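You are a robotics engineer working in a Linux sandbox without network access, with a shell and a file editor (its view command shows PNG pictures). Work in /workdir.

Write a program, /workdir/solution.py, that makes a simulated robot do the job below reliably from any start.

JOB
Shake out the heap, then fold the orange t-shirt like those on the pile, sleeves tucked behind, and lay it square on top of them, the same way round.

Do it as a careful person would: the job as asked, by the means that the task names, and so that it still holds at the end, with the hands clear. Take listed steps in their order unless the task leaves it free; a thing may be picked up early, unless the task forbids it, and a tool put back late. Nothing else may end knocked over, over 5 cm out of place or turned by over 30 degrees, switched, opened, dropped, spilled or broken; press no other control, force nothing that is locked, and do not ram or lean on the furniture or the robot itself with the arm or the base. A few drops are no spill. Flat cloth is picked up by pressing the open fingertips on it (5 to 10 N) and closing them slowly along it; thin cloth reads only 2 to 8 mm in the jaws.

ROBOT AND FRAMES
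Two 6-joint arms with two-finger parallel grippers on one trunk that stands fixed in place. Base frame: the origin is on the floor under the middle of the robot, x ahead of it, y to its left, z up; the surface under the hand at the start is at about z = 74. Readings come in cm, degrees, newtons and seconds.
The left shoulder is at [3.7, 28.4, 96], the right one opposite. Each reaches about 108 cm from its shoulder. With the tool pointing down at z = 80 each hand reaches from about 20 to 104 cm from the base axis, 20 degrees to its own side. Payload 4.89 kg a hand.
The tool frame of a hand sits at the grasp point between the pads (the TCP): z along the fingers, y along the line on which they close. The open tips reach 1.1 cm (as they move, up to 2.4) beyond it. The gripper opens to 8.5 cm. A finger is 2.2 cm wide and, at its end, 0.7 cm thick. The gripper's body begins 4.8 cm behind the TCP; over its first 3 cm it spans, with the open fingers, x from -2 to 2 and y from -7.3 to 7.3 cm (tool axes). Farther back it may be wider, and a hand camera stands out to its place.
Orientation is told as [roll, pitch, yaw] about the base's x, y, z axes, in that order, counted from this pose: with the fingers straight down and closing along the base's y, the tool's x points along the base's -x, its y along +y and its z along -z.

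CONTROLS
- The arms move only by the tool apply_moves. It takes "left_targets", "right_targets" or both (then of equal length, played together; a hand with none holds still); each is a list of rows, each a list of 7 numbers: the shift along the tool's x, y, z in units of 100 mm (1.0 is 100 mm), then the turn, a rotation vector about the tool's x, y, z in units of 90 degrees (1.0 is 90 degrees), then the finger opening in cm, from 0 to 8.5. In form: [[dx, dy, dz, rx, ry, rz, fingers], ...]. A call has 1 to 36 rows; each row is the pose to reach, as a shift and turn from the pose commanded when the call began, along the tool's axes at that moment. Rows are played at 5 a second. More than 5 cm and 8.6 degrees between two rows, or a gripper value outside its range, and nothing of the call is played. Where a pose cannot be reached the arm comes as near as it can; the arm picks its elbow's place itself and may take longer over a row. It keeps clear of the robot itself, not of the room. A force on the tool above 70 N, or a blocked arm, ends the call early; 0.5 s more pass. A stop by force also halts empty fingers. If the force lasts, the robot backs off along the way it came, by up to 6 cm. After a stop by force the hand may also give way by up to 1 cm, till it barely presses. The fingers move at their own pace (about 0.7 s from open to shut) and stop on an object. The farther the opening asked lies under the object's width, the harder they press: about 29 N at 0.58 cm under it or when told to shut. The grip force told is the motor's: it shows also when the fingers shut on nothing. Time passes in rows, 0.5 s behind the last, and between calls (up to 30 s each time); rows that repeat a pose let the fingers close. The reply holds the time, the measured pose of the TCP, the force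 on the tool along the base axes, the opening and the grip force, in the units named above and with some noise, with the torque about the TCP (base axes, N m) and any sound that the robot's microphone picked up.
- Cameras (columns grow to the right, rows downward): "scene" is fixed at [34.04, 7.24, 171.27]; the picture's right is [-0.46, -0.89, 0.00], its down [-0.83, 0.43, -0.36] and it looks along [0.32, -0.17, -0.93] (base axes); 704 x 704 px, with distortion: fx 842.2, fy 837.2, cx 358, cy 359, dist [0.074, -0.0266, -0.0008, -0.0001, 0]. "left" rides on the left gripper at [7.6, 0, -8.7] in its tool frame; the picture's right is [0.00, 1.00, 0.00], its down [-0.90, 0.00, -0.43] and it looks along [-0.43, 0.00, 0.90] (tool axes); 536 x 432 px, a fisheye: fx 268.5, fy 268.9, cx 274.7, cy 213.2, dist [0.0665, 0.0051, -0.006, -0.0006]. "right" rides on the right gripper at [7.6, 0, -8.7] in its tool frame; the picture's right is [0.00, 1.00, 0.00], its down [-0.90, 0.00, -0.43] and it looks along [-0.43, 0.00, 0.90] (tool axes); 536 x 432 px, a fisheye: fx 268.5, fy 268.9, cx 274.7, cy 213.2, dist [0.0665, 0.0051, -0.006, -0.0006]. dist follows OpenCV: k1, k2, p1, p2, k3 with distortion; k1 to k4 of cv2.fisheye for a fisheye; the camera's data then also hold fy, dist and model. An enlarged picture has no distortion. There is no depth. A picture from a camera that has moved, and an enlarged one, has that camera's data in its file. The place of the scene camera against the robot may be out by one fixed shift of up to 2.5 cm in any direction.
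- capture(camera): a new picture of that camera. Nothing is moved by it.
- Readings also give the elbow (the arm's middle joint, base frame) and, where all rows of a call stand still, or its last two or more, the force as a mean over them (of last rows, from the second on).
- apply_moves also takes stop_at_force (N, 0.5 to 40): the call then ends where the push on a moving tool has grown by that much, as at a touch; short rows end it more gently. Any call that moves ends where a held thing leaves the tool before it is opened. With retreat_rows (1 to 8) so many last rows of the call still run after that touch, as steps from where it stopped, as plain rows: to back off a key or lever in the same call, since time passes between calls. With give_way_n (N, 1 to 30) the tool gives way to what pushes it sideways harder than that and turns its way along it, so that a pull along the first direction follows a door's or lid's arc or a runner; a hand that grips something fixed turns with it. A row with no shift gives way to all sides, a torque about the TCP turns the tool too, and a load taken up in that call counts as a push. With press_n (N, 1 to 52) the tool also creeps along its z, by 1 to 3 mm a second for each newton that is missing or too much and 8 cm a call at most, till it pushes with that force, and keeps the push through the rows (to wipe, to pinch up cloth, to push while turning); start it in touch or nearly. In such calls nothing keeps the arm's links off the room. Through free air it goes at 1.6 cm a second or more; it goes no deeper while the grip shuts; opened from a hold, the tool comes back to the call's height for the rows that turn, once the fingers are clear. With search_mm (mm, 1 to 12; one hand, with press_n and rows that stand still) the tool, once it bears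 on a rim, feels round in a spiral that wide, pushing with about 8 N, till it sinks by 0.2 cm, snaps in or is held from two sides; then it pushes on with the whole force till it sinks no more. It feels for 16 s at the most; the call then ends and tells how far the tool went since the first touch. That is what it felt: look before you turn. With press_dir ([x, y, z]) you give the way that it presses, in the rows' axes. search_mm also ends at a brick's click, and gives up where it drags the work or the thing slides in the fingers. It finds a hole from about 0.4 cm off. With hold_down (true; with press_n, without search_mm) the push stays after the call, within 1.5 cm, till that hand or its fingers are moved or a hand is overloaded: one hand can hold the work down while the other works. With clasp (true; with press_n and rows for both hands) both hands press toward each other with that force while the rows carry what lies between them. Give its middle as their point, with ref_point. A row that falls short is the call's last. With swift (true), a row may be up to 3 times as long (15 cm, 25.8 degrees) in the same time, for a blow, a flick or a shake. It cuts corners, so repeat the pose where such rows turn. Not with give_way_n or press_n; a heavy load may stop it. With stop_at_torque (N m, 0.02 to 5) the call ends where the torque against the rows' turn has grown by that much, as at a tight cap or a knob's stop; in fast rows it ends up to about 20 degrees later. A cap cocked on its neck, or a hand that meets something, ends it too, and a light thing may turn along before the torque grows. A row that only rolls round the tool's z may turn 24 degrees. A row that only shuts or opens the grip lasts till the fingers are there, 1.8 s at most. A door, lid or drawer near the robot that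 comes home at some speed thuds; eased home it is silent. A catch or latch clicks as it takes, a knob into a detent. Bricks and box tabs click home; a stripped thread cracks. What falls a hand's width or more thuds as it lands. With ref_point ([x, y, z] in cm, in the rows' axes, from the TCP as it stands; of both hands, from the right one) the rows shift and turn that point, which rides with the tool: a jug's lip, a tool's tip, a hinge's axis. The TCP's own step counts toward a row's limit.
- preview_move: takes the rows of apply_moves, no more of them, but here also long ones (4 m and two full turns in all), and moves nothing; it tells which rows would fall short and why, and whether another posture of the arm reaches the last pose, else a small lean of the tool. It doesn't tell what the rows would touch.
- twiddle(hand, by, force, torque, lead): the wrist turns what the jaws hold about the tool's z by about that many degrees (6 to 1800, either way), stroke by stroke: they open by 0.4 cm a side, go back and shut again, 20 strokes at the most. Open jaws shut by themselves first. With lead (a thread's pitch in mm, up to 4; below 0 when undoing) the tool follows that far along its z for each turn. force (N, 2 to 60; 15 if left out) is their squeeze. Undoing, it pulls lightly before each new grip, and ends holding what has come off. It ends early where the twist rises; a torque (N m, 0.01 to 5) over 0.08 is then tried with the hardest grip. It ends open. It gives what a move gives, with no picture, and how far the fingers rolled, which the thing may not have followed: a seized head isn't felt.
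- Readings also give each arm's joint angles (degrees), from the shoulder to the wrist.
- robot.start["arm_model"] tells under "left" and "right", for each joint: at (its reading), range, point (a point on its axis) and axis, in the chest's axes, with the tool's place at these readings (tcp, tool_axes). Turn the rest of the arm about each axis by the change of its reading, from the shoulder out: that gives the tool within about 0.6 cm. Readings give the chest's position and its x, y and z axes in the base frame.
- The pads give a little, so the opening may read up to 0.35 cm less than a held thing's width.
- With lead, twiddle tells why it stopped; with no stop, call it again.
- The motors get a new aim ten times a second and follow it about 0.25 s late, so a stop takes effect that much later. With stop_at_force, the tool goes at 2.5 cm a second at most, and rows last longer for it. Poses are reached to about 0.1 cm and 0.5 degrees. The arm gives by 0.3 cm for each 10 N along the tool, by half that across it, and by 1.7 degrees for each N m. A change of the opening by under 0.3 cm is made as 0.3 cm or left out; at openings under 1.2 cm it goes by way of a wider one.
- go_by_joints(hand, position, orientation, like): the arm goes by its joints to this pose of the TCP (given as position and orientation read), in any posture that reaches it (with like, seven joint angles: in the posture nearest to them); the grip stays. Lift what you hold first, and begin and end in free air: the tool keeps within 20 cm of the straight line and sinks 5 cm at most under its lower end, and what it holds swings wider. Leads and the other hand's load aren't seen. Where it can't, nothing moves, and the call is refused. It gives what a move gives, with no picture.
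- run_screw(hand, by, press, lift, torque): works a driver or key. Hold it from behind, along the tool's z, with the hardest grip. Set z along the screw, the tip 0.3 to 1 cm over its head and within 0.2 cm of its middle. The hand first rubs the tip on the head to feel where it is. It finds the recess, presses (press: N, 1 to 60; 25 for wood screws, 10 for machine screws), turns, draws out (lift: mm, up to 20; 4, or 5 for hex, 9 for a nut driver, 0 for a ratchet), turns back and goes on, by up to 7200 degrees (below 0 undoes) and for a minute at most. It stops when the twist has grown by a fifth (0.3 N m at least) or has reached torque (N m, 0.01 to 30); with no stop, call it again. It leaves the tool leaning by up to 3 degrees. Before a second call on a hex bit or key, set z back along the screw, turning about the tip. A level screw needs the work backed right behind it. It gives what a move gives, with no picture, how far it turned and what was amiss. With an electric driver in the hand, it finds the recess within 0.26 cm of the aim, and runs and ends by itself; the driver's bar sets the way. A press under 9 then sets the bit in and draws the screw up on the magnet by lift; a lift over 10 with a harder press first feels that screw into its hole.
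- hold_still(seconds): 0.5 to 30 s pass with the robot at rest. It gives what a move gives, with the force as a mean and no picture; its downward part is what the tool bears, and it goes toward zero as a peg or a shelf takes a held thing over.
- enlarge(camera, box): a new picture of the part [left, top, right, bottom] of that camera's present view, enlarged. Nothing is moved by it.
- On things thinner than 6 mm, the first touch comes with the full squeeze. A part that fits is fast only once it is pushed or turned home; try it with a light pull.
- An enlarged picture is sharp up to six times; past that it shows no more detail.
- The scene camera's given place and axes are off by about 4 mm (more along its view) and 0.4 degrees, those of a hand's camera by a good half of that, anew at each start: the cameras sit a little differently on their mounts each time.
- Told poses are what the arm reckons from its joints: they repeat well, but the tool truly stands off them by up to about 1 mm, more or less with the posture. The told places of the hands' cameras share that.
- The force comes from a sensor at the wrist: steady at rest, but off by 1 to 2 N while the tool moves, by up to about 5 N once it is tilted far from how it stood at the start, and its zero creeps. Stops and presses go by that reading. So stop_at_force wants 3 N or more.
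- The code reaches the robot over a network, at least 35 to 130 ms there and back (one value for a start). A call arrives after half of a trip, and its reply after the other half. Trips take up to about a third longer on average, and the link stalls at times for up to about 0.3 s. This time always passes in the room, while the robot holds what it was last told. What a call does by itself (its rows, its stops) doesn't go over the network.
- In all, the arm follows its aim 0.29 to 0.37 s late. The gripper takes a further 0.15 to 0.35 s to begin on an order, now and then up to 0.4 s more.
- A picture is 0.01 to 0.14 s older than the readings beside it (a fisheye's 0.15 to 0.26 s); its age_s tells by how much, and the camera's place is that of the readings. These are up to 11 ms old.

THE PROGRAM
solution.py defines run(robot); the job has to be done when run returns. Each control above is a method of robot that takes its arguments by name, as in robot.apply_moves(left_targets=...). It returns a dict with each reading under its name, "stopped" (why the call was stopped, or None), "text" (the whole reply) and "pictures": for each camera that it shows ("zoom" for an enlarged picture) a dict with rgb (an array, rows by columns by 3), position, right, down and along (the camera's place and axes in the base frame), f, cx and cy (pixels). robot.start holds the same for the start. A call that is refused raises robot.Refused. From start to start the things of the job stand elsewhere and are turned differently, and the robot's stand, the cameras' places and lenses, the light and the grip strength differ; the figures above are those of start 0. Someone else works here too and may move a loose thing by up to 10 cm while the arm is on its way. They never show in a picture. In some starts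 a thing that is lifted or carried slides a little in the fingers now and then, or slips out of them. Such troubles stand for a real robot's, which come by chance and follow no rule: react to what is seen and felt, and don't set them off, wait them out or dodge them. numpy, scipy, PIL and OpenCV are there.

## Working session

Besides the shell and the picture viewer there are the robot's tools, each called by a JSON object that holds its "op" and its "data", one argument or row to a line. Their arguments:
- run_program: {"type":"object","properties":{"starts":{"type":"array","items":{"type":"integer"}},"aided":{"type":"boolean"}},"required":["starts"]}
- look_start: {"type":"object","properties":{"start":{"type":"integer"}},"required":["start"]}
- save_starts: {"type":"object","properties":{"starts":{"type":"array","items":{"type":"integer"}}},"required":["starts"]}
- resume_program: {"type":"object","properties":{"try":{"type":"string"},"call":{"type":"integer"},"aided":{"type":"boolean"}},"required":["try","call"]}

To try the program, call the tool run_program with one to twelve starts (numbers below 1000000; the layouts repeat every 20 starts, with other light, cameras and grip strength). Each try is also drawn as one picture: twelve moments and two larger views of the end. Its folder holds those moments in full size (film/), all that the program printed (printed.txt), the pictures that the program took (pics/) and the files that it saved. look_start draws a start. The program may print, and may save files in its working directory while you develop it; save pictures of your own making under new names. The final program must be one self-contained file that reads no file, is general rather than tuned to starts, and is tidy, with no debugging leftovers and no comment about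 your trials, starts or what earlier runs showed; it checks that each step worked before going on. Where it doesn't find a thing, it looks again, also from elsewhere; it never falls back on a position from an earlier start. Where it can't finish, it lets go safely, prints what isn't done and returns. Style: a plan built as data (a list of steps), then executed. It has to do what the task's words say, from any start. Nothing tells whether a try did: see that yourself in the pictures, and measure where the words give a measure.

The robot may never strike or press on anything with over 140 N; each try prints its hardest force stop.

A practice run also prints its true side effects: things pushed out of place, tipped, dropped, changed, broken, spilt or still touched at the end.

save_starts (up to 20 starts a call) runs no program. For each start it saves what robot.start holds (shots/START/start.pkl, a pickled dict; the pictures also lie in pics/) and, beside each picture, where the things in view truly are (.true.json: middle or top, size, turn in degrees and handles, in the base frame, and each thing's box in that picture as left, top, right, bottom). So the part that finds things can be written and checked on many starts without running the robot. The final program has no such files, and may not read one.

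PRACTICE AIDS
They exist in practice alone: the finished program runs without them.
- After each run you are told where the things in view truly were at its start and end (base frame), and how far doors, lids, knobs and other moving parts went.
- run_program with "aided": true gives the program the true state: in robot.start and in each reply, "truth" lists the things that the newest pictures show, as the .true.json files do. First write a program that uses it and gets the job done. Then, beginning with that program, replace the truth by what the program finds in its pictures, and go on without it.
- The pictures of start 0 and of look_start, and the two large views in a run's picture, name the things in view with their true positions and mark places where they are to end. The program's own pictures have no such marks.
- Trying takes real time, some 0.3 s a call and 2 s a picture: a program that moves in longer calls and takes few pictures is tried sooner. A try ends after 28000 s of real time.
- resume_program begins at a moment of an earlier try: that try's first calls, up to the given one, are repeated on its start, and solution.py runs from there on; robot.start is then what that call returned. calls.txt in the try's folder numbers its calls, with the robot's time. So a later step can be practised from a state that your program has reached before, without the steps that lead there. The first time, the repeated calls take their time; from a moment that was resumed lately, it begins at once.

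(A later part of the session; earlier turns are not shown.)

```bash
cd /workdir/dev; cat xlib.py x3.py x4.py; cat build.sh bx.sh var.py; cat hooks2.py
```

```text
STRICT = False
def configure(robot): pass
def final(job):
    job.view_pile(); _dump(job, 'final', None)
def both(arms, tips, yaws, leans=None, openings={}):
    leans = leans or dict.fromkeys(HANDS, (0, 0))
    right = arms.reach('right', tips['right'], yaws['right'], openings.get('right'), leans['right'])
    return {'left': arms.reach('left', tips['left'], yaws['left'], openings.get('left'), leans['left'], right), 'right': right}
def ways(st): return {h: [s[h] for s in st] for h in HANDS}
def station(job, frame, holds, across, z, up=0, leans=None, slack=0, opened=False):
    mid = (holds['left'][1] + holds['right'][1]) / 2
    return both(job.arms, {h: at(frame.point(holds[h][0] + across, holds[h][1] + up + slack * np.sign(mid - holds[h][1])), z) for h in HANDS}, {h: frame.heading + holds[h][2] for h in HANDS}, leans, {h: holds[h][3] for h in HANDS} if opened else {})
def pinch2(job, frame, holds, z):
    st = [station(job, frame, holds, 0, z + dz, opened=True) for dz in (25, 7, 0)]
    job.arms.move(ways(st[:2])); job.close_on(st[-1])
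def release(job, ends, sweeps, opening=4.0):
    job.arms.move({h: [e.moved(at(s * np.array(sweeps[h]), rise), opening) for s, rise in [(0, -0.2), (0.06, -0.4), (0.12, -0.4), (1, -0.4), (1, 3), (0.5, 11)]] for h, e in ends.items()}, 4)
STRICT = False
def configure(robot): pass
def final(job):
    job.view_pile(); _dump(job, 'final', None)
def both(arms, tips, yaws, leans=None, openings={}):
    leans = leans or dict.fromkeys(HANDS, (0, 0))
    right = arms.reach('right', tips['right'], yaws['right'], openings.get('right'), leans['right'])
    return {'left': arms.reach('left', tips['left'], yaws['left'], openings.get('left'), leans['left'], right), 'right': right}
def ways(st): return {h: [s[h] for s in st] for h in HANDS}
def station(job, frame, holds, across, z, up=0, leans=None, slack=0, opened=False):
    mid = (holds['left'][1] + holds['right'][1]) / 2
    return both(job.arms, {h: at(frame.point(holds[h][0] + across, holds[h][1] + up + slack * np.sign(mid - holds[h][1])), z) for h in HANDS}, {h: frame.heading + holds[h][2] for h in HANDS}, leans, {h: holds[h][3] for h in HANDS} if opened else {})
def pinch2(job, frame, holds, z):
    st = [station(job, frame, holds, 0, z + dz, opened=True) for dz in (25, 7, 0)]
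    job.arms.move(ways(st[:2])); job.close_on(st[-1])
def release(job, ends, sweeps, opening=4.0):
    job.arms.move({h: [e.moved(at(s * np.array(sweeps[h]), rise), opening) for s, rise in [(0, -0.2), (0.06, -0.4), (0.12, -0.4), (1, -0.4), (1, 3), (0.5, 11)]] for h, e in ends.items()}, 4)
def tuck_right(job):
    arms, neck, depth = job.arms, job.neck, job.fold_depth
    holds = {'right': (-13.6, 3 - depth, 0, 5.5), 'left': (-13.2, -9, 0, 7)}
    pinch2(job, neck, holds, TABLE_TOP + 0.6)
    leans = {'right': (0, 20), 'left': (0, 0)}
    S = lambda a, z, up=0: station(job, neck, holds, a, TABLE_TOP + z, up, leans)
    arms.move(ways([S(7, 10, 0.3), S(22, 26, 1)]), 4, settle=2)
    job.robot.capture(camera='scene')
    job.let_go(ways([S(22, 23, 1), S(10, 12, 0.5), S(-2, 2)]), -4.5 * neck.axes[0], 3.5)
    job.fold_depth = job.find_folds(1.6)
def drag(job, target):
    arms, neck, depth, top = job.arms, job.neck, job.fold_depth, job.pile_top
    holds = {'left': (-7, 3 - depth, -90, 7), 'right': (-11.3, -6.5, 0, 5.5)}
    pinch2(job, neck, holds, TABLE_TOP + 1.1)
    S = lambda f, a, z, lean=0: station(job, f, holds, a, z, 0, dict.fromkeys(HANDS, (0, lean)), 0.3)
    st = [S(neck, -3, 78), S(target, 36, 82, -8), S(target, 27, 85, -16), S(target, 12, 84, -24), S(target, 0, top + 2.2, -24)]
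    arms.move(ways(st), 3)
    release(job, st[-1], {'left': -3 * target.axes[1], 'right': -2 * target.axes[0]})
def tuck_on_pile(job, neck):
    arms, top, depth = job.arms, job.pile_top, job.fold_depth
    holds = {'left': (13, 3 - depth, -90, 6), 'right': (13, -7, -90, 8)}
    pinch2(job, neck, holds, top + 0.6)
    S = lambda a, z, up=0: station(job, neck, holds, a, top + z, up, {'left': (0, -20), 'right': (0, 0)}, 0.6)
    arms.move(ways([S(-6, 8.7, 0.3), S(-13, 15.3, 0.6), S(-20, 22, 1)]), 4, settle=2)
    job.robot.capture(camera='scene')
    st = [S(-14.5, 15.3, 0.6), S(-7, 8.7, 0.3), S(0, 2.2)]
    arms.move(ways(st), 3.5)
    release(job, st[-1], {'left': -3 * neck.axes[1], 'right': 4 * neck.axes[1]})
def run(robot):
    job = Job(robot); restore(job); job.pile_top = job.room.pile_top = 77.9
    job.neck = Frame(np.array([70, job.lane(31)]), 0)
    job.fold_depth = job.find_folds(1.2)
    tuck_right(job)
    pile = Frame(job.pile.middle, job.pile.heading + 1.2)
    target = Frame(pile.point(0, (job.fold_depth - 1.3) / 2), pile.heading)
    drag(job, target)
    final(job)
    tuck_on_pile(job, target)
    final(job)
STRICT = False
def configure(robot): pass
def final(job):
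    job.view_pile(); _dump(job, 'final', None)
def both(arms, tips, yaws, leans=None, openings={}):
    leans = leans or dict.fromkeys(HANDS, (0, 0))
    right = arms.reach('right', tips['right'], yaws['right'], openings.get('right'), leans['right'])
    return {'left': arms.reach('left', tips['left'], yaws['left'], openings.get('left'), leans['left'], right), 'right': right}
def ways(st): return {h: [s[h] for s in st] for h in HANDS}
def station(job, frame, holds, across, z, up=0, leans=None, slack=0, opened=False):
    mid = (holds['left'][1] + holds['right'][1]) / 2
    return both(job.arms, {h: at(frame.point(holds[h][0] + across, holds[h][1] + up + slack * np.sign(mid - holds[h][1])), z) for h in HANDS}, {h: frame.heading + holds[h][2] for h in HANDS}, leans, {h: holds[h][3] for h in HANDS} if opened else {})
def pinch2(job, frame, holds, z):
    st = [station(job, frame, holds, 0, z + dz, opened=True) for dz in (25, 7, 0)]
    job.arms.move(ways(st[:2])); job.close_on(st[-1])
def release(job, ends, sweeps, opening=4.0):
    job.arms.move({h: [e.moved(at(s * np.array(sweeps[h]), rise), opening) for s, rise in [(0, -0.2), (0.06, -0.4), (0.12, -0.4), (1, -0.4), (1, 3), (0.5, 11)]] for h, e in ends.items()}, 4)
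def tuck_on_pile(job, neck):
    arms, top, depth = job.arms, job.pile_top, job.fold_depth
    holds = {'left': (12, 3.5 - depth, 0, 5.5), 'right': (11.3, -8.5, 0, 6.5)}
    pinch2(job, neck, holds, top + 0.6)
    S = lambda a, z, up=0: station(job, neck, holds, a, top + z, up, {'left': (0, -20), 'right': (0, 0)}, 0)
    arms.move(ways([S(-6, 8.7, 0.3), S(-13, 15.3, 0.6), S(-20, 21, 1)]), 4, settle=2)
    job.robot.capture(camera='scene')
    job.let_go(ways([S(-20, 19, 1), S(-9, 8.7, 0.3), S(0.5, 2)]), 3 * neck.axes[0], 3.5)
def run(robot):
    job = Job(robot); restore(job); job.pile_top = job.room.pile_top = 77.9
    job.fold_depth = 35.6
    pile = Frame(job.pile.middle, job.pile.heading + 1.2)
    target = Frame(pile.point(0, (job.fold_depth - 1.3) / 2), pile.heading)
    tuck_on_pile(job, target)
    final(job)
cd /workdir; cat dev/src/[a-d]_*.py > dev/main.py
if [ "$1" = final ]; then cp dev/main.py solution.py; else cat dev/main.py dev/var.py dev/hooks2.py > solution.py; fi
cd /workdir; cat dev/src/[a-d]_*.py > dev/main.py
( cat dev/main.py; [ -n "$2" ] && python3 dev/mkres.py $2; cat dev/$1.py dev/hooks2.py ) > solution.py; python3 -m py_compile solution.py

STRICT = False
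LAST_ROUND_AFTER_S = 250
def configure(robot): pass


import time as _time, pickle as _pickle
class _Spy:
    def __init__(self, robot):
        self._r = robot; self.start = robot.start; self.Refused = robot.Refused; self.n = 0; self.clock = robot.start['clock']; self.truth = robot.start.get('truth'); self.pics = {}; self.k = 0; self.step = ''
    def shirt(self):
        return next((t for t in (self.truth or []) if t['name'] == 'orange t-shirt'), None)
    def __getattr__(self, name):
        f = getattr(self._r, name)
        def call(**kw):
            t = _time.time(); r = f(**kw); self.n += 1
            if r.get('truth') and any(t['name'] == 'orange t-shirt' for t in r['truth']): self.truth = r['truth']
            self.pics.update(r.get('pictures') or {})
            if name == 'apply_moves':
                hs = [h for h in ('left', 'right') if h + '_targets' in kw]
                print('   #%d rows %d t %.1f +%.1f real %.0f' % (self.n, len(kw[hs[0] + '_targets']), r['clock'], r['clock'] - self.clock, _time.time() - t),
                      *['%s %s %s o%.2f F%s' % (h[0].upper(), np.round(r[h + '_position'], 1).tolist(), np.round(r[h + '_orientation']).astype(int).tolist(), r[h + '_opening'], r[h + '_wrist_force']) for h in hs],
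                      {k: v for k, v in kw.items() if 'targets' not in k} or '', (r['stopped'] or '')[:90],
                      *[l for l in r['text'].split('\n') if not l.startswith(('left_', 'right_', 'chest', 'clock', 'left joints', 'right joints', 'stopped', 'stops so'))])
            self.clock = r.get('clock', self.clock)
            return r
        return call
def _dump(job, kind, o):
    s = job.robot; s.k += 1
    _pickle.dump(dict(pics=dict(s.pics), truth=s.truth, room=dict(job.room.__dict__), call=s.n, pile=dict(job.pile.__dict__), pile_top=job.pile_top, before=job.pile_picture if kind == 'final' else None), open('look%02d_%s.pkl' % (s.k, kind), 'wb'))
    t = s.shirt()
    print('LOOK', s.k, kind, 'call', s.n, 'area', o and o.area, t and (t['own_corners'], t['neck'], t['lies_open'], t['top_z']))
def _wrap(name, after=None, before=None):
    f = getattr(Job, name)
    def g(self, *a, **k):
        if before: before(self, *a)
        r = f(self, *a, **k)
        if after: after(self, r)
        return r
    setattr(Job, name, g)
_wrap('find_shirt', lambda j, o: _dump(j, j.robot.step, o))
_wrap('find_on_pile', lambda j, o: _dump(j, 'final', o))
_wrap('measure_pile', lambda j, o: print('PILE', j.pile.middle.round(2), j.pile, j.pile_top, j.room))
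_wrap('turn_round', None, lambda j, *a: print('TURN ROUND'))
def _insist(self, neat, complaint):
    if not neat:
        print('FLAW', complaint)
        if STRICT and not self.last_round: raise Setback(complaint)
Job.insist = _insist
def _named(step):
    f = step.action
    def g(job, *a):
        job.robot.step = f.__name__.replace('_', '') + ''.join(a); print('STEP', step.name, 'call', job.robot.n, 't', job.robot.clock)
        return f(job, *a)
    step.action = g
for _s in PLAN: _named(_s)
_run = run
def run(robot):
    try:
        spy = _Spy(robot); configure(spy); _run(spy)
    finally:
        print('.' * 10 + '\n' + (' ' * 199 + '\n') * 14)
```

```bash
cd /workdir/dev; cat src/c_vision.py; cat mkres.py; cat /tmp/w/fk.sh; cat /tmp/w/fin.py; cat /tmp/w/res.sh; ls /tmp/w/*.py /workdir/runs | head -150 | tr '\n' ' '
```

```text
# ---------------------------------------------------------------- seeing

CELL = 0.25
GRID = np.stack(np.meshgrid(np.arange(8, 115, CELL), np.arange(-90, 80, CELL), indexing="ij"), -1)

# The left half of a t-shirt's outline as (across, up), from the back of the neck; HEM from the middle of the hem.
HALF_BODY = 23.4
COLLAR = [(0, -0.3), (4, 0), (7.3, 1.3), (8.6, -0.5), (12, -1.9)]
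SHOULDER = [(12, -1.9), (20, -5)]
HEM = [[(0, 0), (HALF_BODY - 2, 0)], [(HALF_BODY, 2), (HALF_BODY, 16)]]


def project(picture, points):
    """Pixels at which a picture shows these points."""
    rays = np.asarray(points, float) - picture["position"]
    x, y, z = (rays @ picture[axis] for axis in ("right", "down", "along"))
    if picture.get("model") == "fisheye":
        radius = np.hypot(x, y) + 1e-9
        angle = np.minimum(np.arctan2(radius, z), 1.4)
        scale = angle * np.polyval([*picture["dist"][::-1], 1], angle ** 2) / radius
    else:
        scale = 1 / np.maximum(z, 1e-3)
    return np.stack([picture["f"] * x * scale + picture["cx"],
                     picture.get("fy", picture["f"]) * y * scale + picture["cy"]], -1)


def top_view(picture, height, grid=GRID):
    """The picture laid onto a level plane, one pixel per cell; black where it shows nothing."""
    pixels = project(picture, np.dstack([grid, np.full(grid.shape[:2], height)])).astype(np.float32)
    view = cv2.remap(picture["rgb"], pixels[..., 0], pixels[..., 1], cv2.INTER_LINEAR, borderMode=cv2.BORDER_REPLICATE)
    rows, columns = picture["rgb"].shape[:2]
    view[((pixels < 0) | (pixels > (columns - 1, rows - 1))).any(-1)] = 0
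    return view


def warmth(view):
    """Red over blue, whatever the brightness."""
    view = cv2.GaussianBlur(view.astype(np.float32), (0, 0), 0.7)
    return (view[..., 0] - view[..., 2]) / (view.sum(-1) + 20)


def is_orange(view):
    return warmth(view) > 0.14


def grown(mask, by):
    """A mask grown (or, below zero, shrunk) by so many cm."""
    if by < 0:
        return ~grown(~mask, -by)
    return cv2.distanceTransform((~mask).astype(np.uint8), cv2.DIST_L2, 5) <= by / CELL


def area(mask):
    return mask.sum() * CELL ** 2


def patches(mask, smallest):
    """The connected parts of a mask that have at least this area, the largest first."""
    labels, _ = ndimage.label(mask)
    sizes = np.bincount(labels.ravel())[1:] * CELL ** 2
    return [labels == i + 1 for i in np.argsort(-sizes) if sizes[i] >= smallest]


def table_edges(views):
    """The x of the table's near and far edge: where its blue tint begins and ends."""
    rise = 0
    for view in views:
        plain = ~grown(is_orange(view) | (view.sum(-1) == 0), 2) & (np.abs(GRID[..., 1]) < 40)
        rise = rise + (np.clip(ndimage.gaussian_filter(warmth(view), 2, order=(1, 0)), -0.01, 0.01) * plain).sum(1)
    xs = GRID[:, 0, 0]
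    return xs[np.argmin(rise * (xs < 50))], xs[np.argmax(rise * (xs > 70))]


def things_on_table(view, room):
    """Cells of the table whose colour is not the table's own."""
    tint = warmth(view)
    table = (GRID[..., 0] > room.near + 3) & (GRID[..., 0] < room.far - 12) & ~grown(view.sum(-1) == 0, 1)
    return table & (np.abs(tint - np.median(tint[table])) > 0.06)


def surface_height(first, second, box):
    """The height of the level plane on which two pictures agree best inside this box."""
    grid = box.point(*np.meshgrid(np.arange(-10, 10, CELL), np.arange(4, box.length - 4, CELL)))
    heights = np.arange(TABLE_TOP, TABLE_TOP + 16, 0.2)
    scores = [np.corrcoef(*(warmth(top_view(p, z, grid)).ravel() for p in (first, second)))[0, 1] for z in heights]
    return heights[np.argmax(np.nan_to_num(scores))]


class Outline:
    """A garment as seen from above."""

    def __init__(self, cloth):
        self.mask = ndimage.binary_fill_holes(cloth)
        self.points = GRID[self.mask]
        self.middle = self.points.mean(0)
        self.area = area(self.mask)
        self.lettering = GRID[self.mask & ~cloth]
        outside, inside = (cv2.distanceTransform(m.astype(np.uint8), cv2.DIST_L2, 5) for m in (~self.mask, self.mask))
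        self.distance = ndimage.gaussian_filter((outside - inside).astype(float) * CELL, 1)

    def gap(self, points):
        """How far these points lie outside the outline (below zero: inside)."""
        return ndimage.map_coordinates(self.distance, ((points - GRID[0, 0]) / CELL).T, order=1, mode="nearest")

    def farthest_from(self, point):
        return self.points[np.argmax(norm(self.points - point))]

    def outermost(self, direction):
        return self.points[np.argmax(self.points @ direction)]

    def corner(self, near, inset=2.0):
        """Where to pinch the corner near this point, and the bearing in which the corner points."""
        tip = self.points[np.argmin(norm(self.points - near))]
        out = unit(tip - self.points[norm(self.points - tip) < 6].mean(0))
        return tip - inset * out, bearing(out)

    def fit(self, lines, guess):
        """The frame in which these lines and their mirror images lie best on the outline, and their mean gap."""
        half = np.concatenate([np.linspace(a, b, int(2 * norm(np.subtract(a, b))), endpoint=False)
                               for line in lines for a, b in zip(line, line[1:])])
        shape = np.r_[half, half * (-1, 1)]

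        def shifted(by):
            return Frame(guess.origin + by[:2], guess.heading + by[2])

        best = least_squares(lambda by: self.gap(shifted(by).point(*shape.T)), np.zeros(3), loss="soft_l1", f_scale=0.4)
        return shifted(best.x), np.abs(best.fun).mean()

    def hem(self):
        """The frame of the hem, if it lies straight with both its corners free."""
        hull = cv2.approxPolyDP(cv2.convexHull(self.points.astype(np.float32)), 1.5, True)[:, 0].astype(float)
        fits = [self.fit(HEM, Frame((a + b) / 2, bearing(a - b) - 90)) for a in hull for b in hull
                if abs(norm(a - b) - 2 * HALF_BODY) < 9 and (self.middle - a) @ toward(bearing(a - b) - 90) > 12]
        frame, gap = min(fits, key=lambda fit: fit[1], default=(None, np.inf))
        return frame if gap < 1.0 else None

    def shows_print(self, frame, within=HALF_BODY):
        """Whether the chest print lies on top, with its middle no farther than this from the frame's midline."""
        return len(self.lettering) * CELL ** 2 > 12 and abs(np.median(frame.local(self.lettering)[:, 0])) < within

    def extents(self, frame, axis, places):
        """Least and greatest coordinate along one axis of the frame, at these places along the other."""
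        local = frame.local(self.points)
        cuts = [local[np.abs(local[:, 1 - axis] - place) < 0.4, axis] for place in places]
        return np.array([(cut.min(), cut.max()) if len(cut) else (0, 0) for cut in cuts]) + (-CELL / 3, CELL / 3)

    def box(self):
        """The rectangle of a folded shirt that lies with its collar away from the robot."""
        frame = Frame(self.middle, wrap(cv2.minAreaRect(self.points.astype(np.float32))[2], 90))
        places = np.arange(-12, 11)
        for _ in range(2):
            sides = self.extents(frame, 0, places)
            slope, offset = np.polyfit(places, sides.mean(1), 1)
            frame = Frame(frame.point(offset, 0), frame.heading + np.degrees(np.arctan(slope)))
        ends = self.extents(frame, 1, np.arange(-10, 11))
        fold = np.median(ends[:, 0])
        return Box(frame.point(0, fold), frame.heading, np.median(np.diff(sides)), ends[:, 1].max() - fold)


def folded_shirts(view):
    """The boxes of the orange rectangles in a top view."""
    orange = ndimage.binary_fill_holes(is_orange(view))
    outlines = [Outline(grown(core, 7) & orange) for core in patches(grown(orange, -5), 200)]
    boxes = [(outline.box(), outline) for outline in outlines]
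    return [box for box, outline in boxes if abs(outline.area / (box.width * box.length) - 0.95) < 0.06
            and box.beyond(outline.points).max() < 3]


"""mkres.py look.pkl : prints code that restores the Job's knowledge"""
import sys, pickle, numpy as np
d=pickle.load(open(sys.argv[1],'rb')); p=d['pile']
print('def restore(job):')
print('    job.room.__dict__.update(%r)'%{k:float(v) for k,v in d['room'].items()})
print('    job.pile = Box(np.array(%r), %r, %r, %r)'%(p['origin'].tolist(),float(p['heading']),float(p['width']),float(p['length'])))
print('    job.pile_top = %r; job.clutter = GRID[..., 1] > job.room.left'%float(d['pile_top']))
for s in "$@"; do ( timeout 250 python3 /tmp/w/t.py $s 2>&1 | sed 's/F\[0.0, 0.0, 0.0\]//g; s/np.float64//g' | grep -v "^ *$" > /tmp/w/fk$s.txt ) & 
if (( ++n % 2 == 0 )); then wait; fi; done; wait
for s in "$@"; do echo == $s; grep -E '!!|Could|Error|FLAW|folded on|Not done' /tmp/w/fk$s.txt | cut -c1-270 | head -12; done
"""usage: fin.py cols width out globs : final/packet views in the true pile frame"""
import sys, glob, pickle, os, re
sys.path.insert(0,'/workdir/dev')
import numpy as np, cv2
from main import *
from mont import mont
import truths
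def view(pic, frame, z, half=(22,26), res=0.1):
    us=np.arange(half[0],-half[0],-res); vs=np.arange(half[1],-half[1],-res)
    U,V=np.meshgrid(us,vs)
    G=frame.point(U,V)
    px=project(pic,np.dstack([G,np.full(G.shape[:2],z)])).astype(np.float32)
    im=cv2.remap(pic['rgb'],px[...,0],px[...,1],cv2.INTER_CUBIC)[...,::-1].copy()
    g=150/np.median(im[200:320,150:290,2])
    im=np.clip(im*g*1.25,0,255).astype(np.uint8)
    def P(p):
        l=frame.local(np.asarray(p)); return np.stack([(half[0]-l[...,0])/res,(half[1]-l[...,1])/res],-1).astype(np.int32)
    return im,P
def outline_table(d,th=1.6):
    pic=d['pics']['zoom']; room=d['room']
    m=is_orange(top_view(pic,74+th/2))&(GRID[...,1]>room['right']-1)&(GRID[...,1]<room['left'])
    return Outline(patches(m,50)[0])
if __name__=='__main__':
    fs=[]
    for p in sys.argv[4:]: fs+=sorted(glob.glob(p),key=lambda f:(f.split('/')[-2][:3],int(re.search(r'start(\d+)',f)[1]),f))
    ims=[];labs=[]
    for f in fs:
        d=pickle.load(open(f,'rb')); pic=d['pics']['zoom']; s=int(re.search(r'start(\d+)',f)[1])
        if 'final' in f:
            c,h=truths.pile(s); pb=Box(**d['pile'])
            if norm(pb.middle-c)>2.5: c,h=pb.middle+(0.4,-0.4),pb.heading+2
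            fr=Frame(c,h); im,P=view(pic,fr,78.8)
        else:
            b=outline_table(d).box(); fr=Frame(b.middle,b.heading); im,P=view(pic,fr,74.8)
        cs=fr.point(np.array([1,-1,-1,1])*14.3,np.array([-1,-1,1,1])*18.6)
        cv2.polylines(im,[P(cs)],True,(0,255,0),1)
        ims.append(im); labs.append(f.split('/')[-2]+' '+os.path.basename(f)[4:-4])
    mont(ims,int(sys.argv[1]),int(sys.argv[2]),sys.argv[3],labs)
cd /workdir; date; grep -v '^ *$' runs/$1_*/printed.txt | grep -E "${2:-press_n|LOOK|Could|Error|reach|stopped}" | cut -c1-200 | head -40; python3 /tmp/w/fin.py 4 400 /tmp/w/a.png "runs/$1_*/look*.pkl"; python3 dev/mont.py 4 400 /tmp/w/b.png $(ls runs/$1_*/pics/*scene.png | head -4) && python3 -c "
import cv2,numpy as np
a,b=cv2.imread('/tmp/w/a.png'),cv2.imread('/tmp/w/b.png'); cv2.imwrite('/tmp/w/a.png',np.vstack([a,b]))"
/tmp/w/c.py /tmp/w/cl.py /tmp/w/col.py /tmp/w/corners.py /tmp/w/fin.py /tmp/w/full.py /tmp/w/hemchk.py /tmp/w/m0.py /tmp/w/p.py /tmp/w/r.py /tmp/w/r2.py /tmp/w/show.py /tmp/w/show2.py /tmp/w/sv.py /tmp/w/t.py /tmp/w/th.py /tmp/w/tmpl.py /tmp/w/tv.py /tmp/w/zoom.py  /workdir/runs: 002_start0 003_start0 004_start0 004_start2 004_start5 004_start8 005_start0 005_start1 005_start16 005_start19 005_start2 005_start3 005_start4 005_start5 005_start6 005_start7 005_start8 005_start9 006_start0 007_start8 008_start0 009_start0 010_start0 011_start0 012_start0 013_start0 013_start12 013_start13 013_start16 013_start17 013_start18 013_start19 013_start2 013_start3 013_start4 013_start5 013_start9 014_start3 015_start3 016_start3 017_start1 017_start10 017_start11 017_start14 017_start15 017_start20 017_start23 017_start24 017_start38 017_start6 017_start7 017_start8 018_start38 019_start38 020_start38 021_start38 
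```

View /tmp/w/a.png

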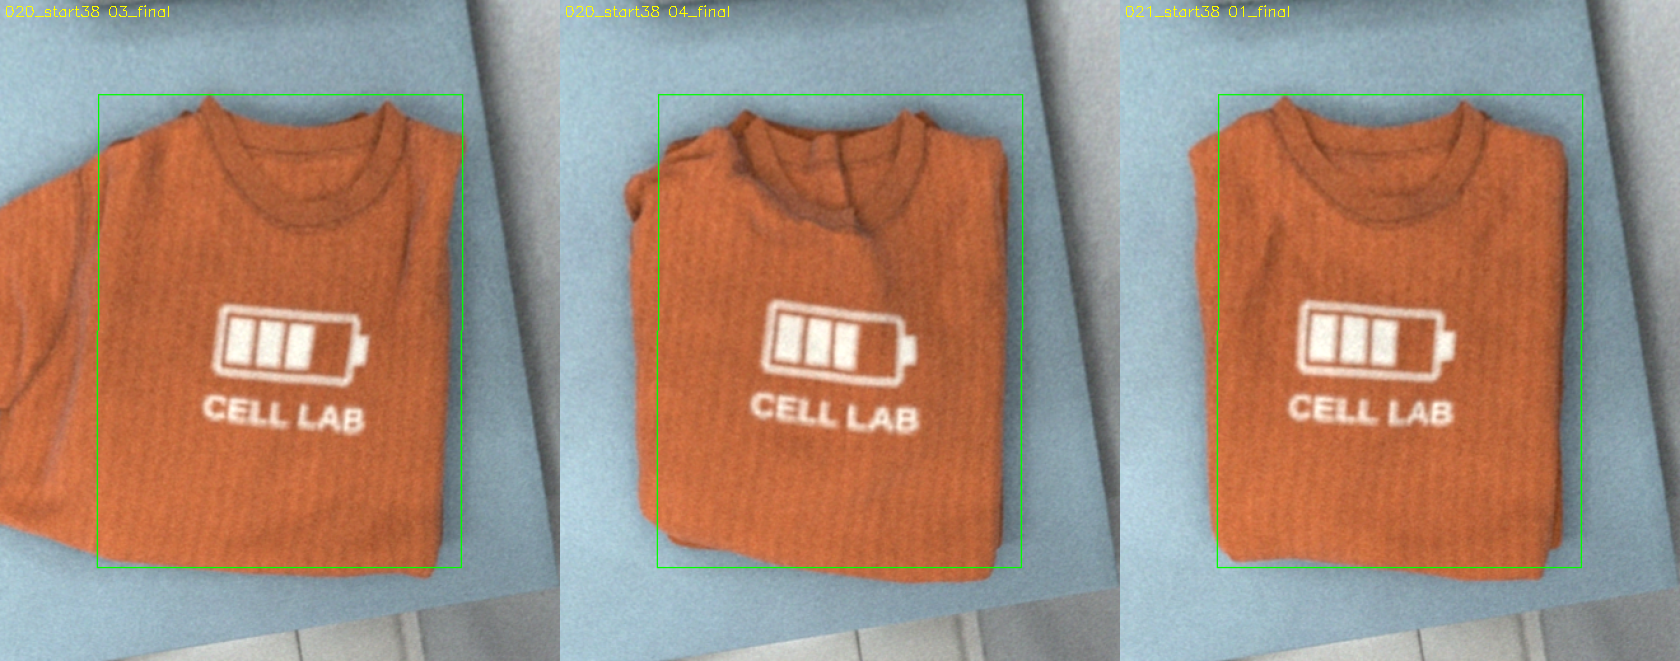

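View /workdir/start0/pics/000_scene.png

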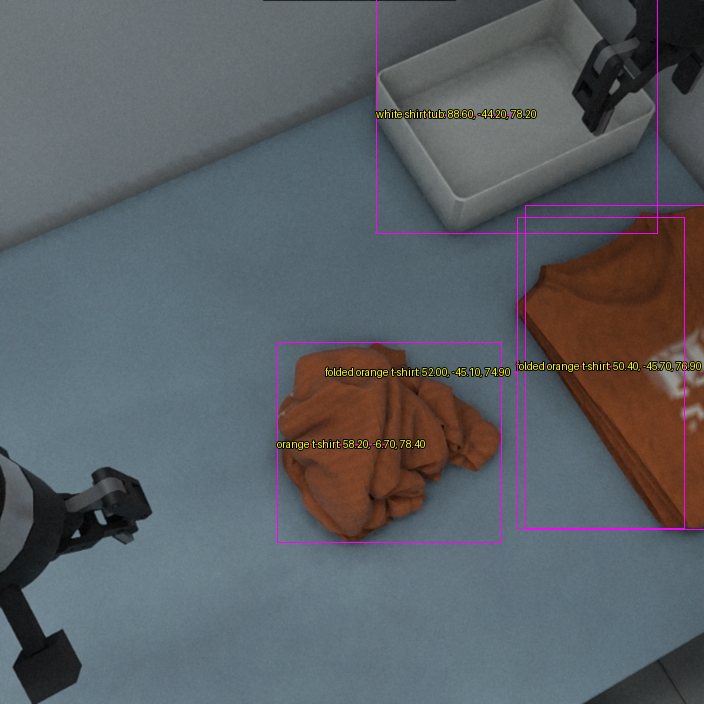

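```bash
cd /workdir; for d in runs/013_* runs/017_*; do echo -n "$(basename $d): "; grep -E '^LOOK|TURN|Could' $d/printed.txt | awk '{ if ($1=="LOOK") printf "%s:%d ", substr($3,1,5), $7; else printf "[%s] ", $1 }' | cut -c1-260; echo; done; cat /tmp/w/t.py | head -80; cat dev/truths.py | head -30; cat dev/piles.py | head -20
```

```text
013_start0: shake:418 shake:891 shake:935 openu:2088 layfl:2961 foldl:1848 tucks:1442 tucks:998 layon:997 final:1092 

013_start12: shake:388 shake:865 shake:1098 openu:2440 openu:2481 layfl:2912 [TURN] layfl:1502 layfl:2682 foldl:1788 tucks:1308 tucks:916 layon:917 final:1040 

013_start13: shake:408 shake:875 shake:891 openu:2162 openu:2486 layfl:2942 foldl:1676 tucks:1334 tucks:923 layon:922 final:857 

013_start16: shake:380 shake:1048 shake:1122 openu:2250 openu:2512 layfl:2982 [TURN] layfl:1410 layfl:2936 foldl:1785 tucks:1358 tucks:1002 layon:1002 final:1052 

013_start17: shake:363 shake:844 shake:778 openu:1857 openu:2589 layfl:2857 foldl:1783 tucks:1383 tucks:950 layon:950 final:953 

013_start18: shake:433 shake:931 shake:1038 openu:1843 openu:2234 layfl:2857 foldl:1752 tucks:1384 tucks:973 layon:973 final:918 

013_start19: shake:414 shake:1047 shake:983 openu:2210 openu:2613 layfl:3037 foldl:1718 tucks:1260 tucks:939 layon:940 final:941 

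013_start2: shake:376 shake:888 shake:981 openu:2451 layfl:2961 [TURN] layfl:1408 layfl:2921 foldl:1771 tucks:1380 tucks:1013 layon:1014 final:1009 

013_start3: shake:437 shake:922 shake:821 openu:1363 openu:2554 layfl:3021 foldl:1871 tucks:1343 tucks:1012 layon:1013 final:1102 

013_start4: shake:385 shake:886 shake:1024 openu:2225 layfl:2754 foldl:1731 tucks:1354 tucks:955 layon:957 final:969 

013_start5: shake:372 shake:809 shake:905 openu:2049 openu:2422 layfl:2919 foldl:1702 tucks:1348 tucks:965 layon:966 final:981 

013_start9: shake:368 shake:901 shake:1032 openu:1828 openu:1942 openu:2699 openu:2446 [Could] shake:2441 shake:866 shake:1112 openu:1738 openu:2380 layfl:2447 layfl:2481 foldl:1511 tucks:1271 tucks:1048 [Could] shake:1041 shake:665 shake:1135 openu:2592 [TURN] layfl:1174

017_start1: shake:421 shake:967 shake:943 openu:1906 openu:2730 layfl:3054 foldl:1769 tucks:1343 tucks:980 layon:980 final:1061 final:1061 final:1113 

017_start10: shake:351 shake:905 shake:880 openu:1709 openu:2676 layfl:2937 [TURN] layfl:1345 layfl:2627 layfl:2859 foldl:1788 tucks:1305 tucks:899 layon:899 final:1015 final:1092 

017_start11: shake:368 shake:931 shake:871 openu:1232 openu:2189 openu:2025 openu:2285 layfl:2370 layfl:2373 layfl:2409 layfl:2405 [TURN] layfl:1489 layfl:2184 [Could] shake:2181 shake:1167 shake:1186 openu:2013 openu:2321 [Could] 

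017_start14: shake:385 shake:873 shake:924 openu:2428 openu:2503 layfl:2925 [TURN] layfl:1304 layfl:2972 foldl:1762 tucks:1333 tucks:900 layon:899 final:861 final:930 

017_start15: shake:369 shake:868 shake:999 openu:1510 layfl:3001 [TURN] layfl:1401 layfl:2725 foldl:1748 tucks:1394 tucks:1007 layon:1008 final:1099 final:1122 final:953 

017_start20: shake:434 shake:930 shake:991 openu:1943 [TURN] layfl:1474 layfl:3038 [TURN] layfl:1277 layfl:3000 foldl:1716 tucks:1229 tucks:883 layon:881 final:936 final:984 

017_start23: shake:426 shake:715 shake:795 openu:2289 openu:2861 layfl:2751 [Could] shake:2750 shake:1080 shake:1134 openu:2139 openu:2456 layfl:2951 foldl:1772 tucks:1337 tucks:891 layon:890 final:974 

017_start24: shake:381 shake:897 shake:952 openu:1622 openu:2715 [TURN] layfl:1277 layfl:2942 foldl:1759 tucks:1306 tucks:875 layon:876 final:1020 final:999 final:987 

017_start38: shake:415 shake:813 shake:970 openu:2548 layfl:2928 foldl:1719 tucks:1255 tucks:883 layon:882 final:853 final:942 final:1037 

017_start6: shake:370 shake:898 shake:885 openu:1271 openu:2669 layfl:2761 [TURN] layfl:1298 layfl:2640 layfl:3165 foldl:1812 tucks:1342 tucks:913 layon:913 final:1012 

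017_start7: shake:385 shake:1004 shake:1191 openu:1951 openu:2486 layfl:2838 [TURN] layfl:1625 layfl:2905 foldl:1749 tucks:1310 tucks:937 layon:937 [Could] [Could] [Could] 

017_start8: shake:420 shake:926 shake:992 openu:1926 openu:2385 layfl:3017 foldl:1722 tucks:1188 tucks:815 layon:816 final:930 final:1058 final:1111 

import sys,os; sys.path[:0]=['/workdir','/workdir/dev']; os.makedirs('/tmp/w/f',exist_ok=True); os.chdir('/tmp/w/f')
import solution as S, numpy as np, cv2, truths, pickle, glob
from fake import Fake
st=int(sys.argv[1]); first=int(sys.argv[2]) if len(sys.argv)>2 else 0
near,wall=truths.room(st); pc,ph=truths.pile(st)
def shape(o,a,L=65,W=30,pr=True):
    half=np.array([(0,0),(7.2,-1.3),(8.5,.2),(14,2.6),(20.5,5.6),(28,10),(28.7,28),(23.4,27),(23.4,65)]); half=np.minimum(half,(W,L)); T=np.r_[half,half[::-1]*[-1,1]]
    fr=S.Frame(np.array(o,float),a); m=np.zeros(S.GRID.shape[:2],np.uint8)
    def fill(T,v): cv2.fillPoly(m,[((fr.point(T[:,0],-T[:,1])-S.GRID[0,0])/S.CELL)[:,::-1].astype(np.int32)],v)
    fill(T,1)
    if pr: fill(np.array([(-5,14),(5,14),(5,20),(-5,20)]),0)
    return S.Outline(m>0)
def real(k):
    f=glob.glob(f'/workdir/runs/005_start{st}/look0{k}*') or glob.glob(f'/workdir/runs/005_start0/look0{k}*')
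    d=pickle.load(open(f[0],'rb')); r=d['room']
    z=(S.GRID[...,1]>r['right'])&((S.GRID[...,1]<r['left']-1)|(S.GRID[...,0]<r['near']+25))
    return S.Outline(S.patches(S.is_orange(S.top_view(d['pics']['zoom'],74.4))&z,10)[0])
cnt={}
def find_shirt(self,th):
    next(self.overviews()); s=self.robot.step; k=cnt[s]=cnt.get(s,0)+1; y=self.lane(31)
    if s=='shakeout': return real(k)
    if s=='openup': return real(4) if k==1 else shape((near+66,y),0,pr=False)
    if s=='layflat': return [shape((near+66,y),0,pr=False),shape((near+34,-61),-90),shape((near+66,y),0)][k-1+(cnt['openup']>1 or st==5)]
    if s=='foldlowerhalf': return shape((72,y),0,36.3)
    return shape((72,y),0,36.3,13.2)
S.Job.find_shirt=find_shirt
def note(self,p):
    self.pile=S.Box(pc-17.9*S.toward(ph),ph-2,28,35.5); self.room.right=self.pile.corners[:,1].max()+2; self.room.wall=self.pile.corners[:,1].min()-2.5; return True
S.Job.note_pile=note; S.surface_height=lambda *a:77.9; S.table_edges=lambda v:(near+.7,near+80.5)
S.things_on_table=lambda v,r:(S.GRID[...,1]>wall+117)
S.Job.enlarged=lambda *a:None
S.Job.check_stack=S.Job.find_on_pile=lambda self:self.view_pile()
if first: del S.PLAN[1:first]
S.run(Fake(st))
import json, numpy as np
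def things(i):
    return sum([json.load(open(f'/workdir/shots/{i%20}/pics/000_{c}.true.json'))['things'] for c in ['scene','left','right']],[])
def pile(i):
    p=next(t for t in things(i) if t['name'].startswith('folded') and t['centre'][2]>76)
    return np.array(p['centre'][:2]), p['yaw']+90
def room(i):
    hc=next(t for t in things(i) if t['name']=='orange t-shirt')['centre']
    return 17+5*round((hc[0]-54)/5), -62-5*round((-8-hc[1])/5)
PILES = [[50.4, -45.7, 0.6666666666666666], [46.0, -46.1, -1.6666666666666667], [40.8, -44.2, -1.6666666666666667], [57.7, -40.3, 1.0], [51.7, -54.5, -1.0], [47.6, -44.6, 5.0], [45.6, -45.0, -0.6666666666666666], [41.3, -49.3, -1.0], [42.0, -43.7, -1.6666666666666667], [41.1, -46.8, 0.0], [44.0, -40.5, 1.0], [44.7, -44.8, 0.6666666666666666], [45.6, -52.0, -2.6666666666666665], [41.2, -43.3, 0.3333333333333333], [41.9, -42.1, 0.6666666666666666], [49.3, -45.6, -1.0], [44.2, -58.3, -1.3333333333333333], [53.4, -43.4, -0.3333333333333333], [53.3, -51.6, -3.0], [43.8, -59.8, 0.6666666666666666]]
def layout(job, among):
    d = norm(np.array(PILES) - np.r_[job.pile.middle + (0.2, -0.1), (job.pile.heading + 1.2) / 3])
    return min(among, key=lambda i: d[i])
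```

```bash
cd /workdir; grep -v '^ *$' runs/020_start38/printed.txt | cut -c1-250 | head -40; cat /tmp/w/r2.py; cat /tmp/w/th.py
```

```text
   #1 rows 3 t 156.3 +2.2 real 2 L [41.9, 18.0, 144.0] [0, -8, 0] o8.52 F[1.2, 0.0, -0.1] R [41.8, -17.9, 144.1] [0, -8, 0] o8.47 F[0.5, -0.1, -0.5]  
LOOK 1  call 4 area 1719.6875 ([[59.5, 22.9, 74.1], [61.4, -17.9, 74.1], [61.8, -23.3, 76.8], [57.8, 30.7, 75.3]], [70.8, 2.8, 74.3], 0.5, 77.5)
   #5 rows 16 t 161.2 +4.9 real 4 L [61.6, -10.9, 83.2] [0, 0, 1] o7.01 F[-0.1, 0.0, 0.5] R [37.3, -12.2, 83.5] [0, 0, 1] o5.47 F[-0.5, -0.1, -0.1]  
   #6 rows 3 t 162.6 +1.4 real 8 L [61.7, -11.0, 76.2] [0, 0, 1] o7.01 F[0.5, -0.4, 2.3] R [37.5, -11.9, 76.6] [0, 0, 1] o5.47 F[-0.5, 0.0, 1.4]  
   #7 rows 8 t 166.2 +3.6 real 36 L [61.9, -11.0, 76.9] [0, 0, 1] o0.77 F[0.0, 1.0, 13.2] R [37.6, -11.8, 76.9] [0, 0, 1] o0.77 F[0.6, 0.4, 7.5] {'press_n': 7} 
   #8 rows 11 t 169.2 +3.0 real 33 L [62.2, 10.9, 101.9] [0, 0, 1] o0.72 F[-0.4, 0.0, -1.3] R [38.1, 9.4, 101.8] [20, 0, 1] o0.72 F[-0.2, 0.6, -0.4]  
   #10 rows 11 t 172.4 +3.2 real 28 L [61.8, -13.0, 78.4] [0, 0, 1] o0.72 F[0.0, 0.4, -0.1] R [37.5, -14.6, 78.1] [20, 0, 1] o0.72 F[-0.3, 1.0, -0.4]  
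   #11 rows 7 t 174.6 +2.2 real 17 L [61.9, -18.5, 89.1] [0, 0, 1] o4.51 F[-0.4, 0.2, -0.2] R [37.6, -20.2, 89.0] [20, -1, 1] o4.51 F[-0.4, 0.4, -0.7]  
   #12 rows 18 t 179.1 +4.5 real 3 L [42.0, 18.2, 144.0] [0, -8, 0] o8.52 F[1.1, -0.5, 0.3] R [41.8, -17.9, 144.0] [0, -8, 0] o8.52 F[0.8, -0.3, -0.6]  
LOOK 2  call 15 area 1385.1875 ([[61.0, 18.5, 74.1], [64.5, -5.0, 74.2], [59.0, 3.6, 74.1], [58.9, 27.7, 74.9]], [70.9, -2.3, 74.3], 0.4, 77.5)
   #16 rows 16 t 184.1 +5.0 real 3 L [37.6, -9.5, 83.8] [0, 0, -91] o7.13 F[-0.1, -0.1, 0.6] R [64.0, -14.0, 84.1] [0, 0, 0] o5.52 F[-0.3, 0.1, 0.4]  
   #17 rows 3 t 185.4 +1.3 real 4 L [37.6, -9.5, 76.7] [0, 0, -91] o7.13 F[0.0, 0.1, 1.0] R [64.0, -14.0, 77.1] [0, 0, -1] o5.52 F[-0.2, 0.1, 1.2]  
   #18 rows 8 t 188.4 +3.0 real 34 L [38.0, -9.5, 77.2] [0, 0, -90] o0.91 F[8.7, 0.0, 9.0] R [63.9, -14.0, 77.2] [0, 1, 0] o0.79 F[-6.0, 1.0, 8.0] {'press_n': 7} 
   #19 rows 21 t 193.6 +5.2 real 66 L [36.4, -53.8, 81.6] [10, -30, -103] o0.79 F[6.0, 0.5, 0.2] R [61.3, -62.8, 82.2] [-23, -4, -9] o0.67 F[-4.8, 1.8, 0.8]  
   #20 rows 8 t 195.9 +2.3 real 26 L [35.0, -53.7, 92.8] [10, -31, -103] o4.01 F[0.4, 0.7, -2.4] R [61.4, -63.9, 93.2] [-24, -4, -9] o4.01 F[0.3, 0.0, 0.1]  
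   #21 rows 21 t 200.9 +5.0 real 5 L [41.8, 18.1, 135.9] [0, 0, 0] o8.52 F[0.1, -0.2, -0.7] R [57.3, -43.8, 136.0] [0, 4, 0] o8.52 F[-0.4, 0.1, 0.4]  
LOOK 3 final call 23 area None ([[64.2, -34.0, 74.2], [62.0, -55.9, 78.2], [58.3, -45.9, 78.1], [64.1, -24.2, 74.8]], [68.9, -55.8, 78.1], 0.39, 81.9)
   #24 rows 17 t 205.4 +4.5 real 4 L [40.0, -35.3, 87.3] [0, 0, -100] o6.05 F[0.1, 0.2, 0.5] R [65.4, -39.8, 86.8] [0, 0, -100] o7.92 F[-0.5, 0.4, 0.4]  
   #25 rows 3 t 206.7 +1.3 real 8 L [40.1, -35.3, 80.4] [0, 0, -100] o6.05 F[0.3, 0.0, 0.2] R [65.6, -39.8, 79.8] [0, 0, -100] o7.97 F[0.1, -0.6, 4.0]  
   #26 rows 8 t 210.5 +3.8 real 50 L [40.2, -35.4, 80.7] [1, 0, -100] o0.48 F[3.5, 2.2, 9.3] R [65.4, -39.9, 80.8] [0, 0, -100] o0.77 F[-4.9, 1.5, 10.1] {'press_n': 7} 
   #27 rows 11 t 213.7 +3.2 real 34 L [37.8, -53.8, 101.3] [17, -38, -106] o0.41 F[3.9, 0.6, -3.1] R [62.3, -59.3, 101.7] [2, -8, -100] o0.65 F[-2.7, 0.7, -0.5]  
   #29 rows 9 t 216.4 +2.7 real 27 L [40.6, -34.6, 82.4] [4, -20, -101] o0.41 F[3.0, -1.2, -1.4] R [65.1, -39.7, 82.5] [0, 0, -100] o0.65 F[-3.0, 0.2, 0.1]  
   #30 rows 8 t 218.9 +2.5 real 16 L [39.2, -34.4, 93.2] [3, -20, -100] o4.01 F[0.4, 0.3, -2.0] R [67.0, -40.2, 93.4] [0, 0, -100] o4.03 F[-0.3, 0.1, -0.2]  
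   #31 rows 18 t 223.2 +4.3 real 2 L [41.9, 18.1, 135.8] [0, 0, 0] o8.52 F[-0.3, 0.0, 0.2] R [57.2, -43.8, 136.1] [0, 4, 0] o8.52 F[-0.6, 0.1, 0.1]  
LOOK 4 final call 33 area None ([[64.5, -46.9, 78.5], [61.9, -55.9, 78.2], [58.4, -46.1, 78.2], [62.0, -50.5, 79.0]], [68.1, -54.0, 79.1], 0.28, 83.1)
..........
import sys; sys.path.insert(0,'/workdir/dev')
import os; os.system('sh /workdir/dev/build.sh')
from main import *
import truths, pickle
class R: pass
def lean(p): return np.degrees(np.arcsin(p.axes[:2,2])).round().tolist()
for i in range(20):
    c,h=truths.pile(i); f=Frame(c,h); r=R(); r.start=pickle.load(open(f'/workdir/shots/{i}/start.pkl','rb'))
    near,wall=truths.room(i); b=Box(f.point(0,-18),h,28,36)
    arms=Arms(r,Room(near,near+80,b.corners[:,1].min()-2.5,b.corners[:,1].max()+2,60,77.9))
    out=[]
    for yaw in (0,-90):
        rp=arms.reach('right',at(f.point(-13.5,10.5),80),h,0)
        for a in np.arange(-15,0,0.5):
            tip=at(f.point(a,-15),80); lp=arms.reach('left',tip,h+yaw,0,beside=rp)
            if arms.strain('left',tip,lp.axes[None],rp)[0]<0.2: break
        out+=[a,lean(lp)]
    out+=['R',lean(rp)]
    rp=arms.reach('right',at(f.point(-8.5,12),100),h,0)
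    for a in np.arange(-9,10,0.5):
        tip=at(f.point(a,-14),78+13-a); lp=arms.reach('left',tip,h,0,beside=rp)
        if arms.strain('left',tip,lp.axes[None],rp)[0]<0.2: break
    print(i,*out,'tuck',a,lean(lp))
import sys,glob,pickle,json,time; sys.path[:0]=['/tmp/w','/workdir/dev']
from m0 import *
import m0
for f in sorted(glob.glob('/workdir/runs/00[567]_start*/look0[2-6]*')):
    if 'fold' in f or 'final' in f: continue
    d=pickle.load(open(f,'rb')); t=time.time(); r=d['room']
    V={h:top_view(d['pics'][h],74.4) for h in HANDS}
    zone = (GRID[..., 1] > r['right']) & ((GRID[..., 1] < r['left'] - 1) | (GRID[..., 0] < r['near'] + 25))
    m=patches(is_orange(V['left'])&grown(is_orange(V['right']),1)&zone,10)[0]
    o=Outline(patches(is_orange(top_view(d['pics']['zoom'],74.4))&grown(m,1.5),10)[0])
    s=next(t for t in d['truth'] if t['name']=='orange t-shirt'); C=np.array(s['own_corners'])[:,:2]
    h=o.hem(); txt=''
    if h:
        g=o.fit(HEM,h)[1]; c=h.point(np.array([23.4,-23.4]),np.zeros(2)); e=min(norm(c-C[:2]).max(),norm(c[::-1]-C[:2]).max())
        L=h.local(o.points)[:,1].max()
        fr,gap=o.fit([COLLAR,SHOULDER,[(23.4,-30),(23.4,-50)]],Frame(h.point(0,L-1.3),h.heading))
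        txt='HEM gap %.2f err %.1f head %.0f print %s (%.0f) L %.1f flat %.2f neck err %.1f'%(g,e,h.heading,o.shows_print(h),len(o.lettering)/16,L,gap,norm(fr.origin-s['neck'][:2]))
    if 'diag' in f:
        apex=o.outermost(toward(0)); ends=sorted([o.outermost(toward(a)) for a in (115,-115)],key=lambda e:norm(e-apex))
        txt+=' | height %.0f d %.0f %.0f notch %.1f apex is %d near end %d'%(apex[0]-np.mean(ends,0)[0],norm(apex-ends[0]),norm(apex-ends[1]),o.gap(np.linspace(apex,ends[0],30)).max(),np.argmin(norm(C-apex)),np.argmin(norm(C-ends[0])))
    print(f[14:].replace('look','')[:-4].ljust(26),round(o.area),'len %.0f'%norm(o.farthest_from(o.middle)-o.farthest_from(o.farthest_from(o.middle))),txt)
```

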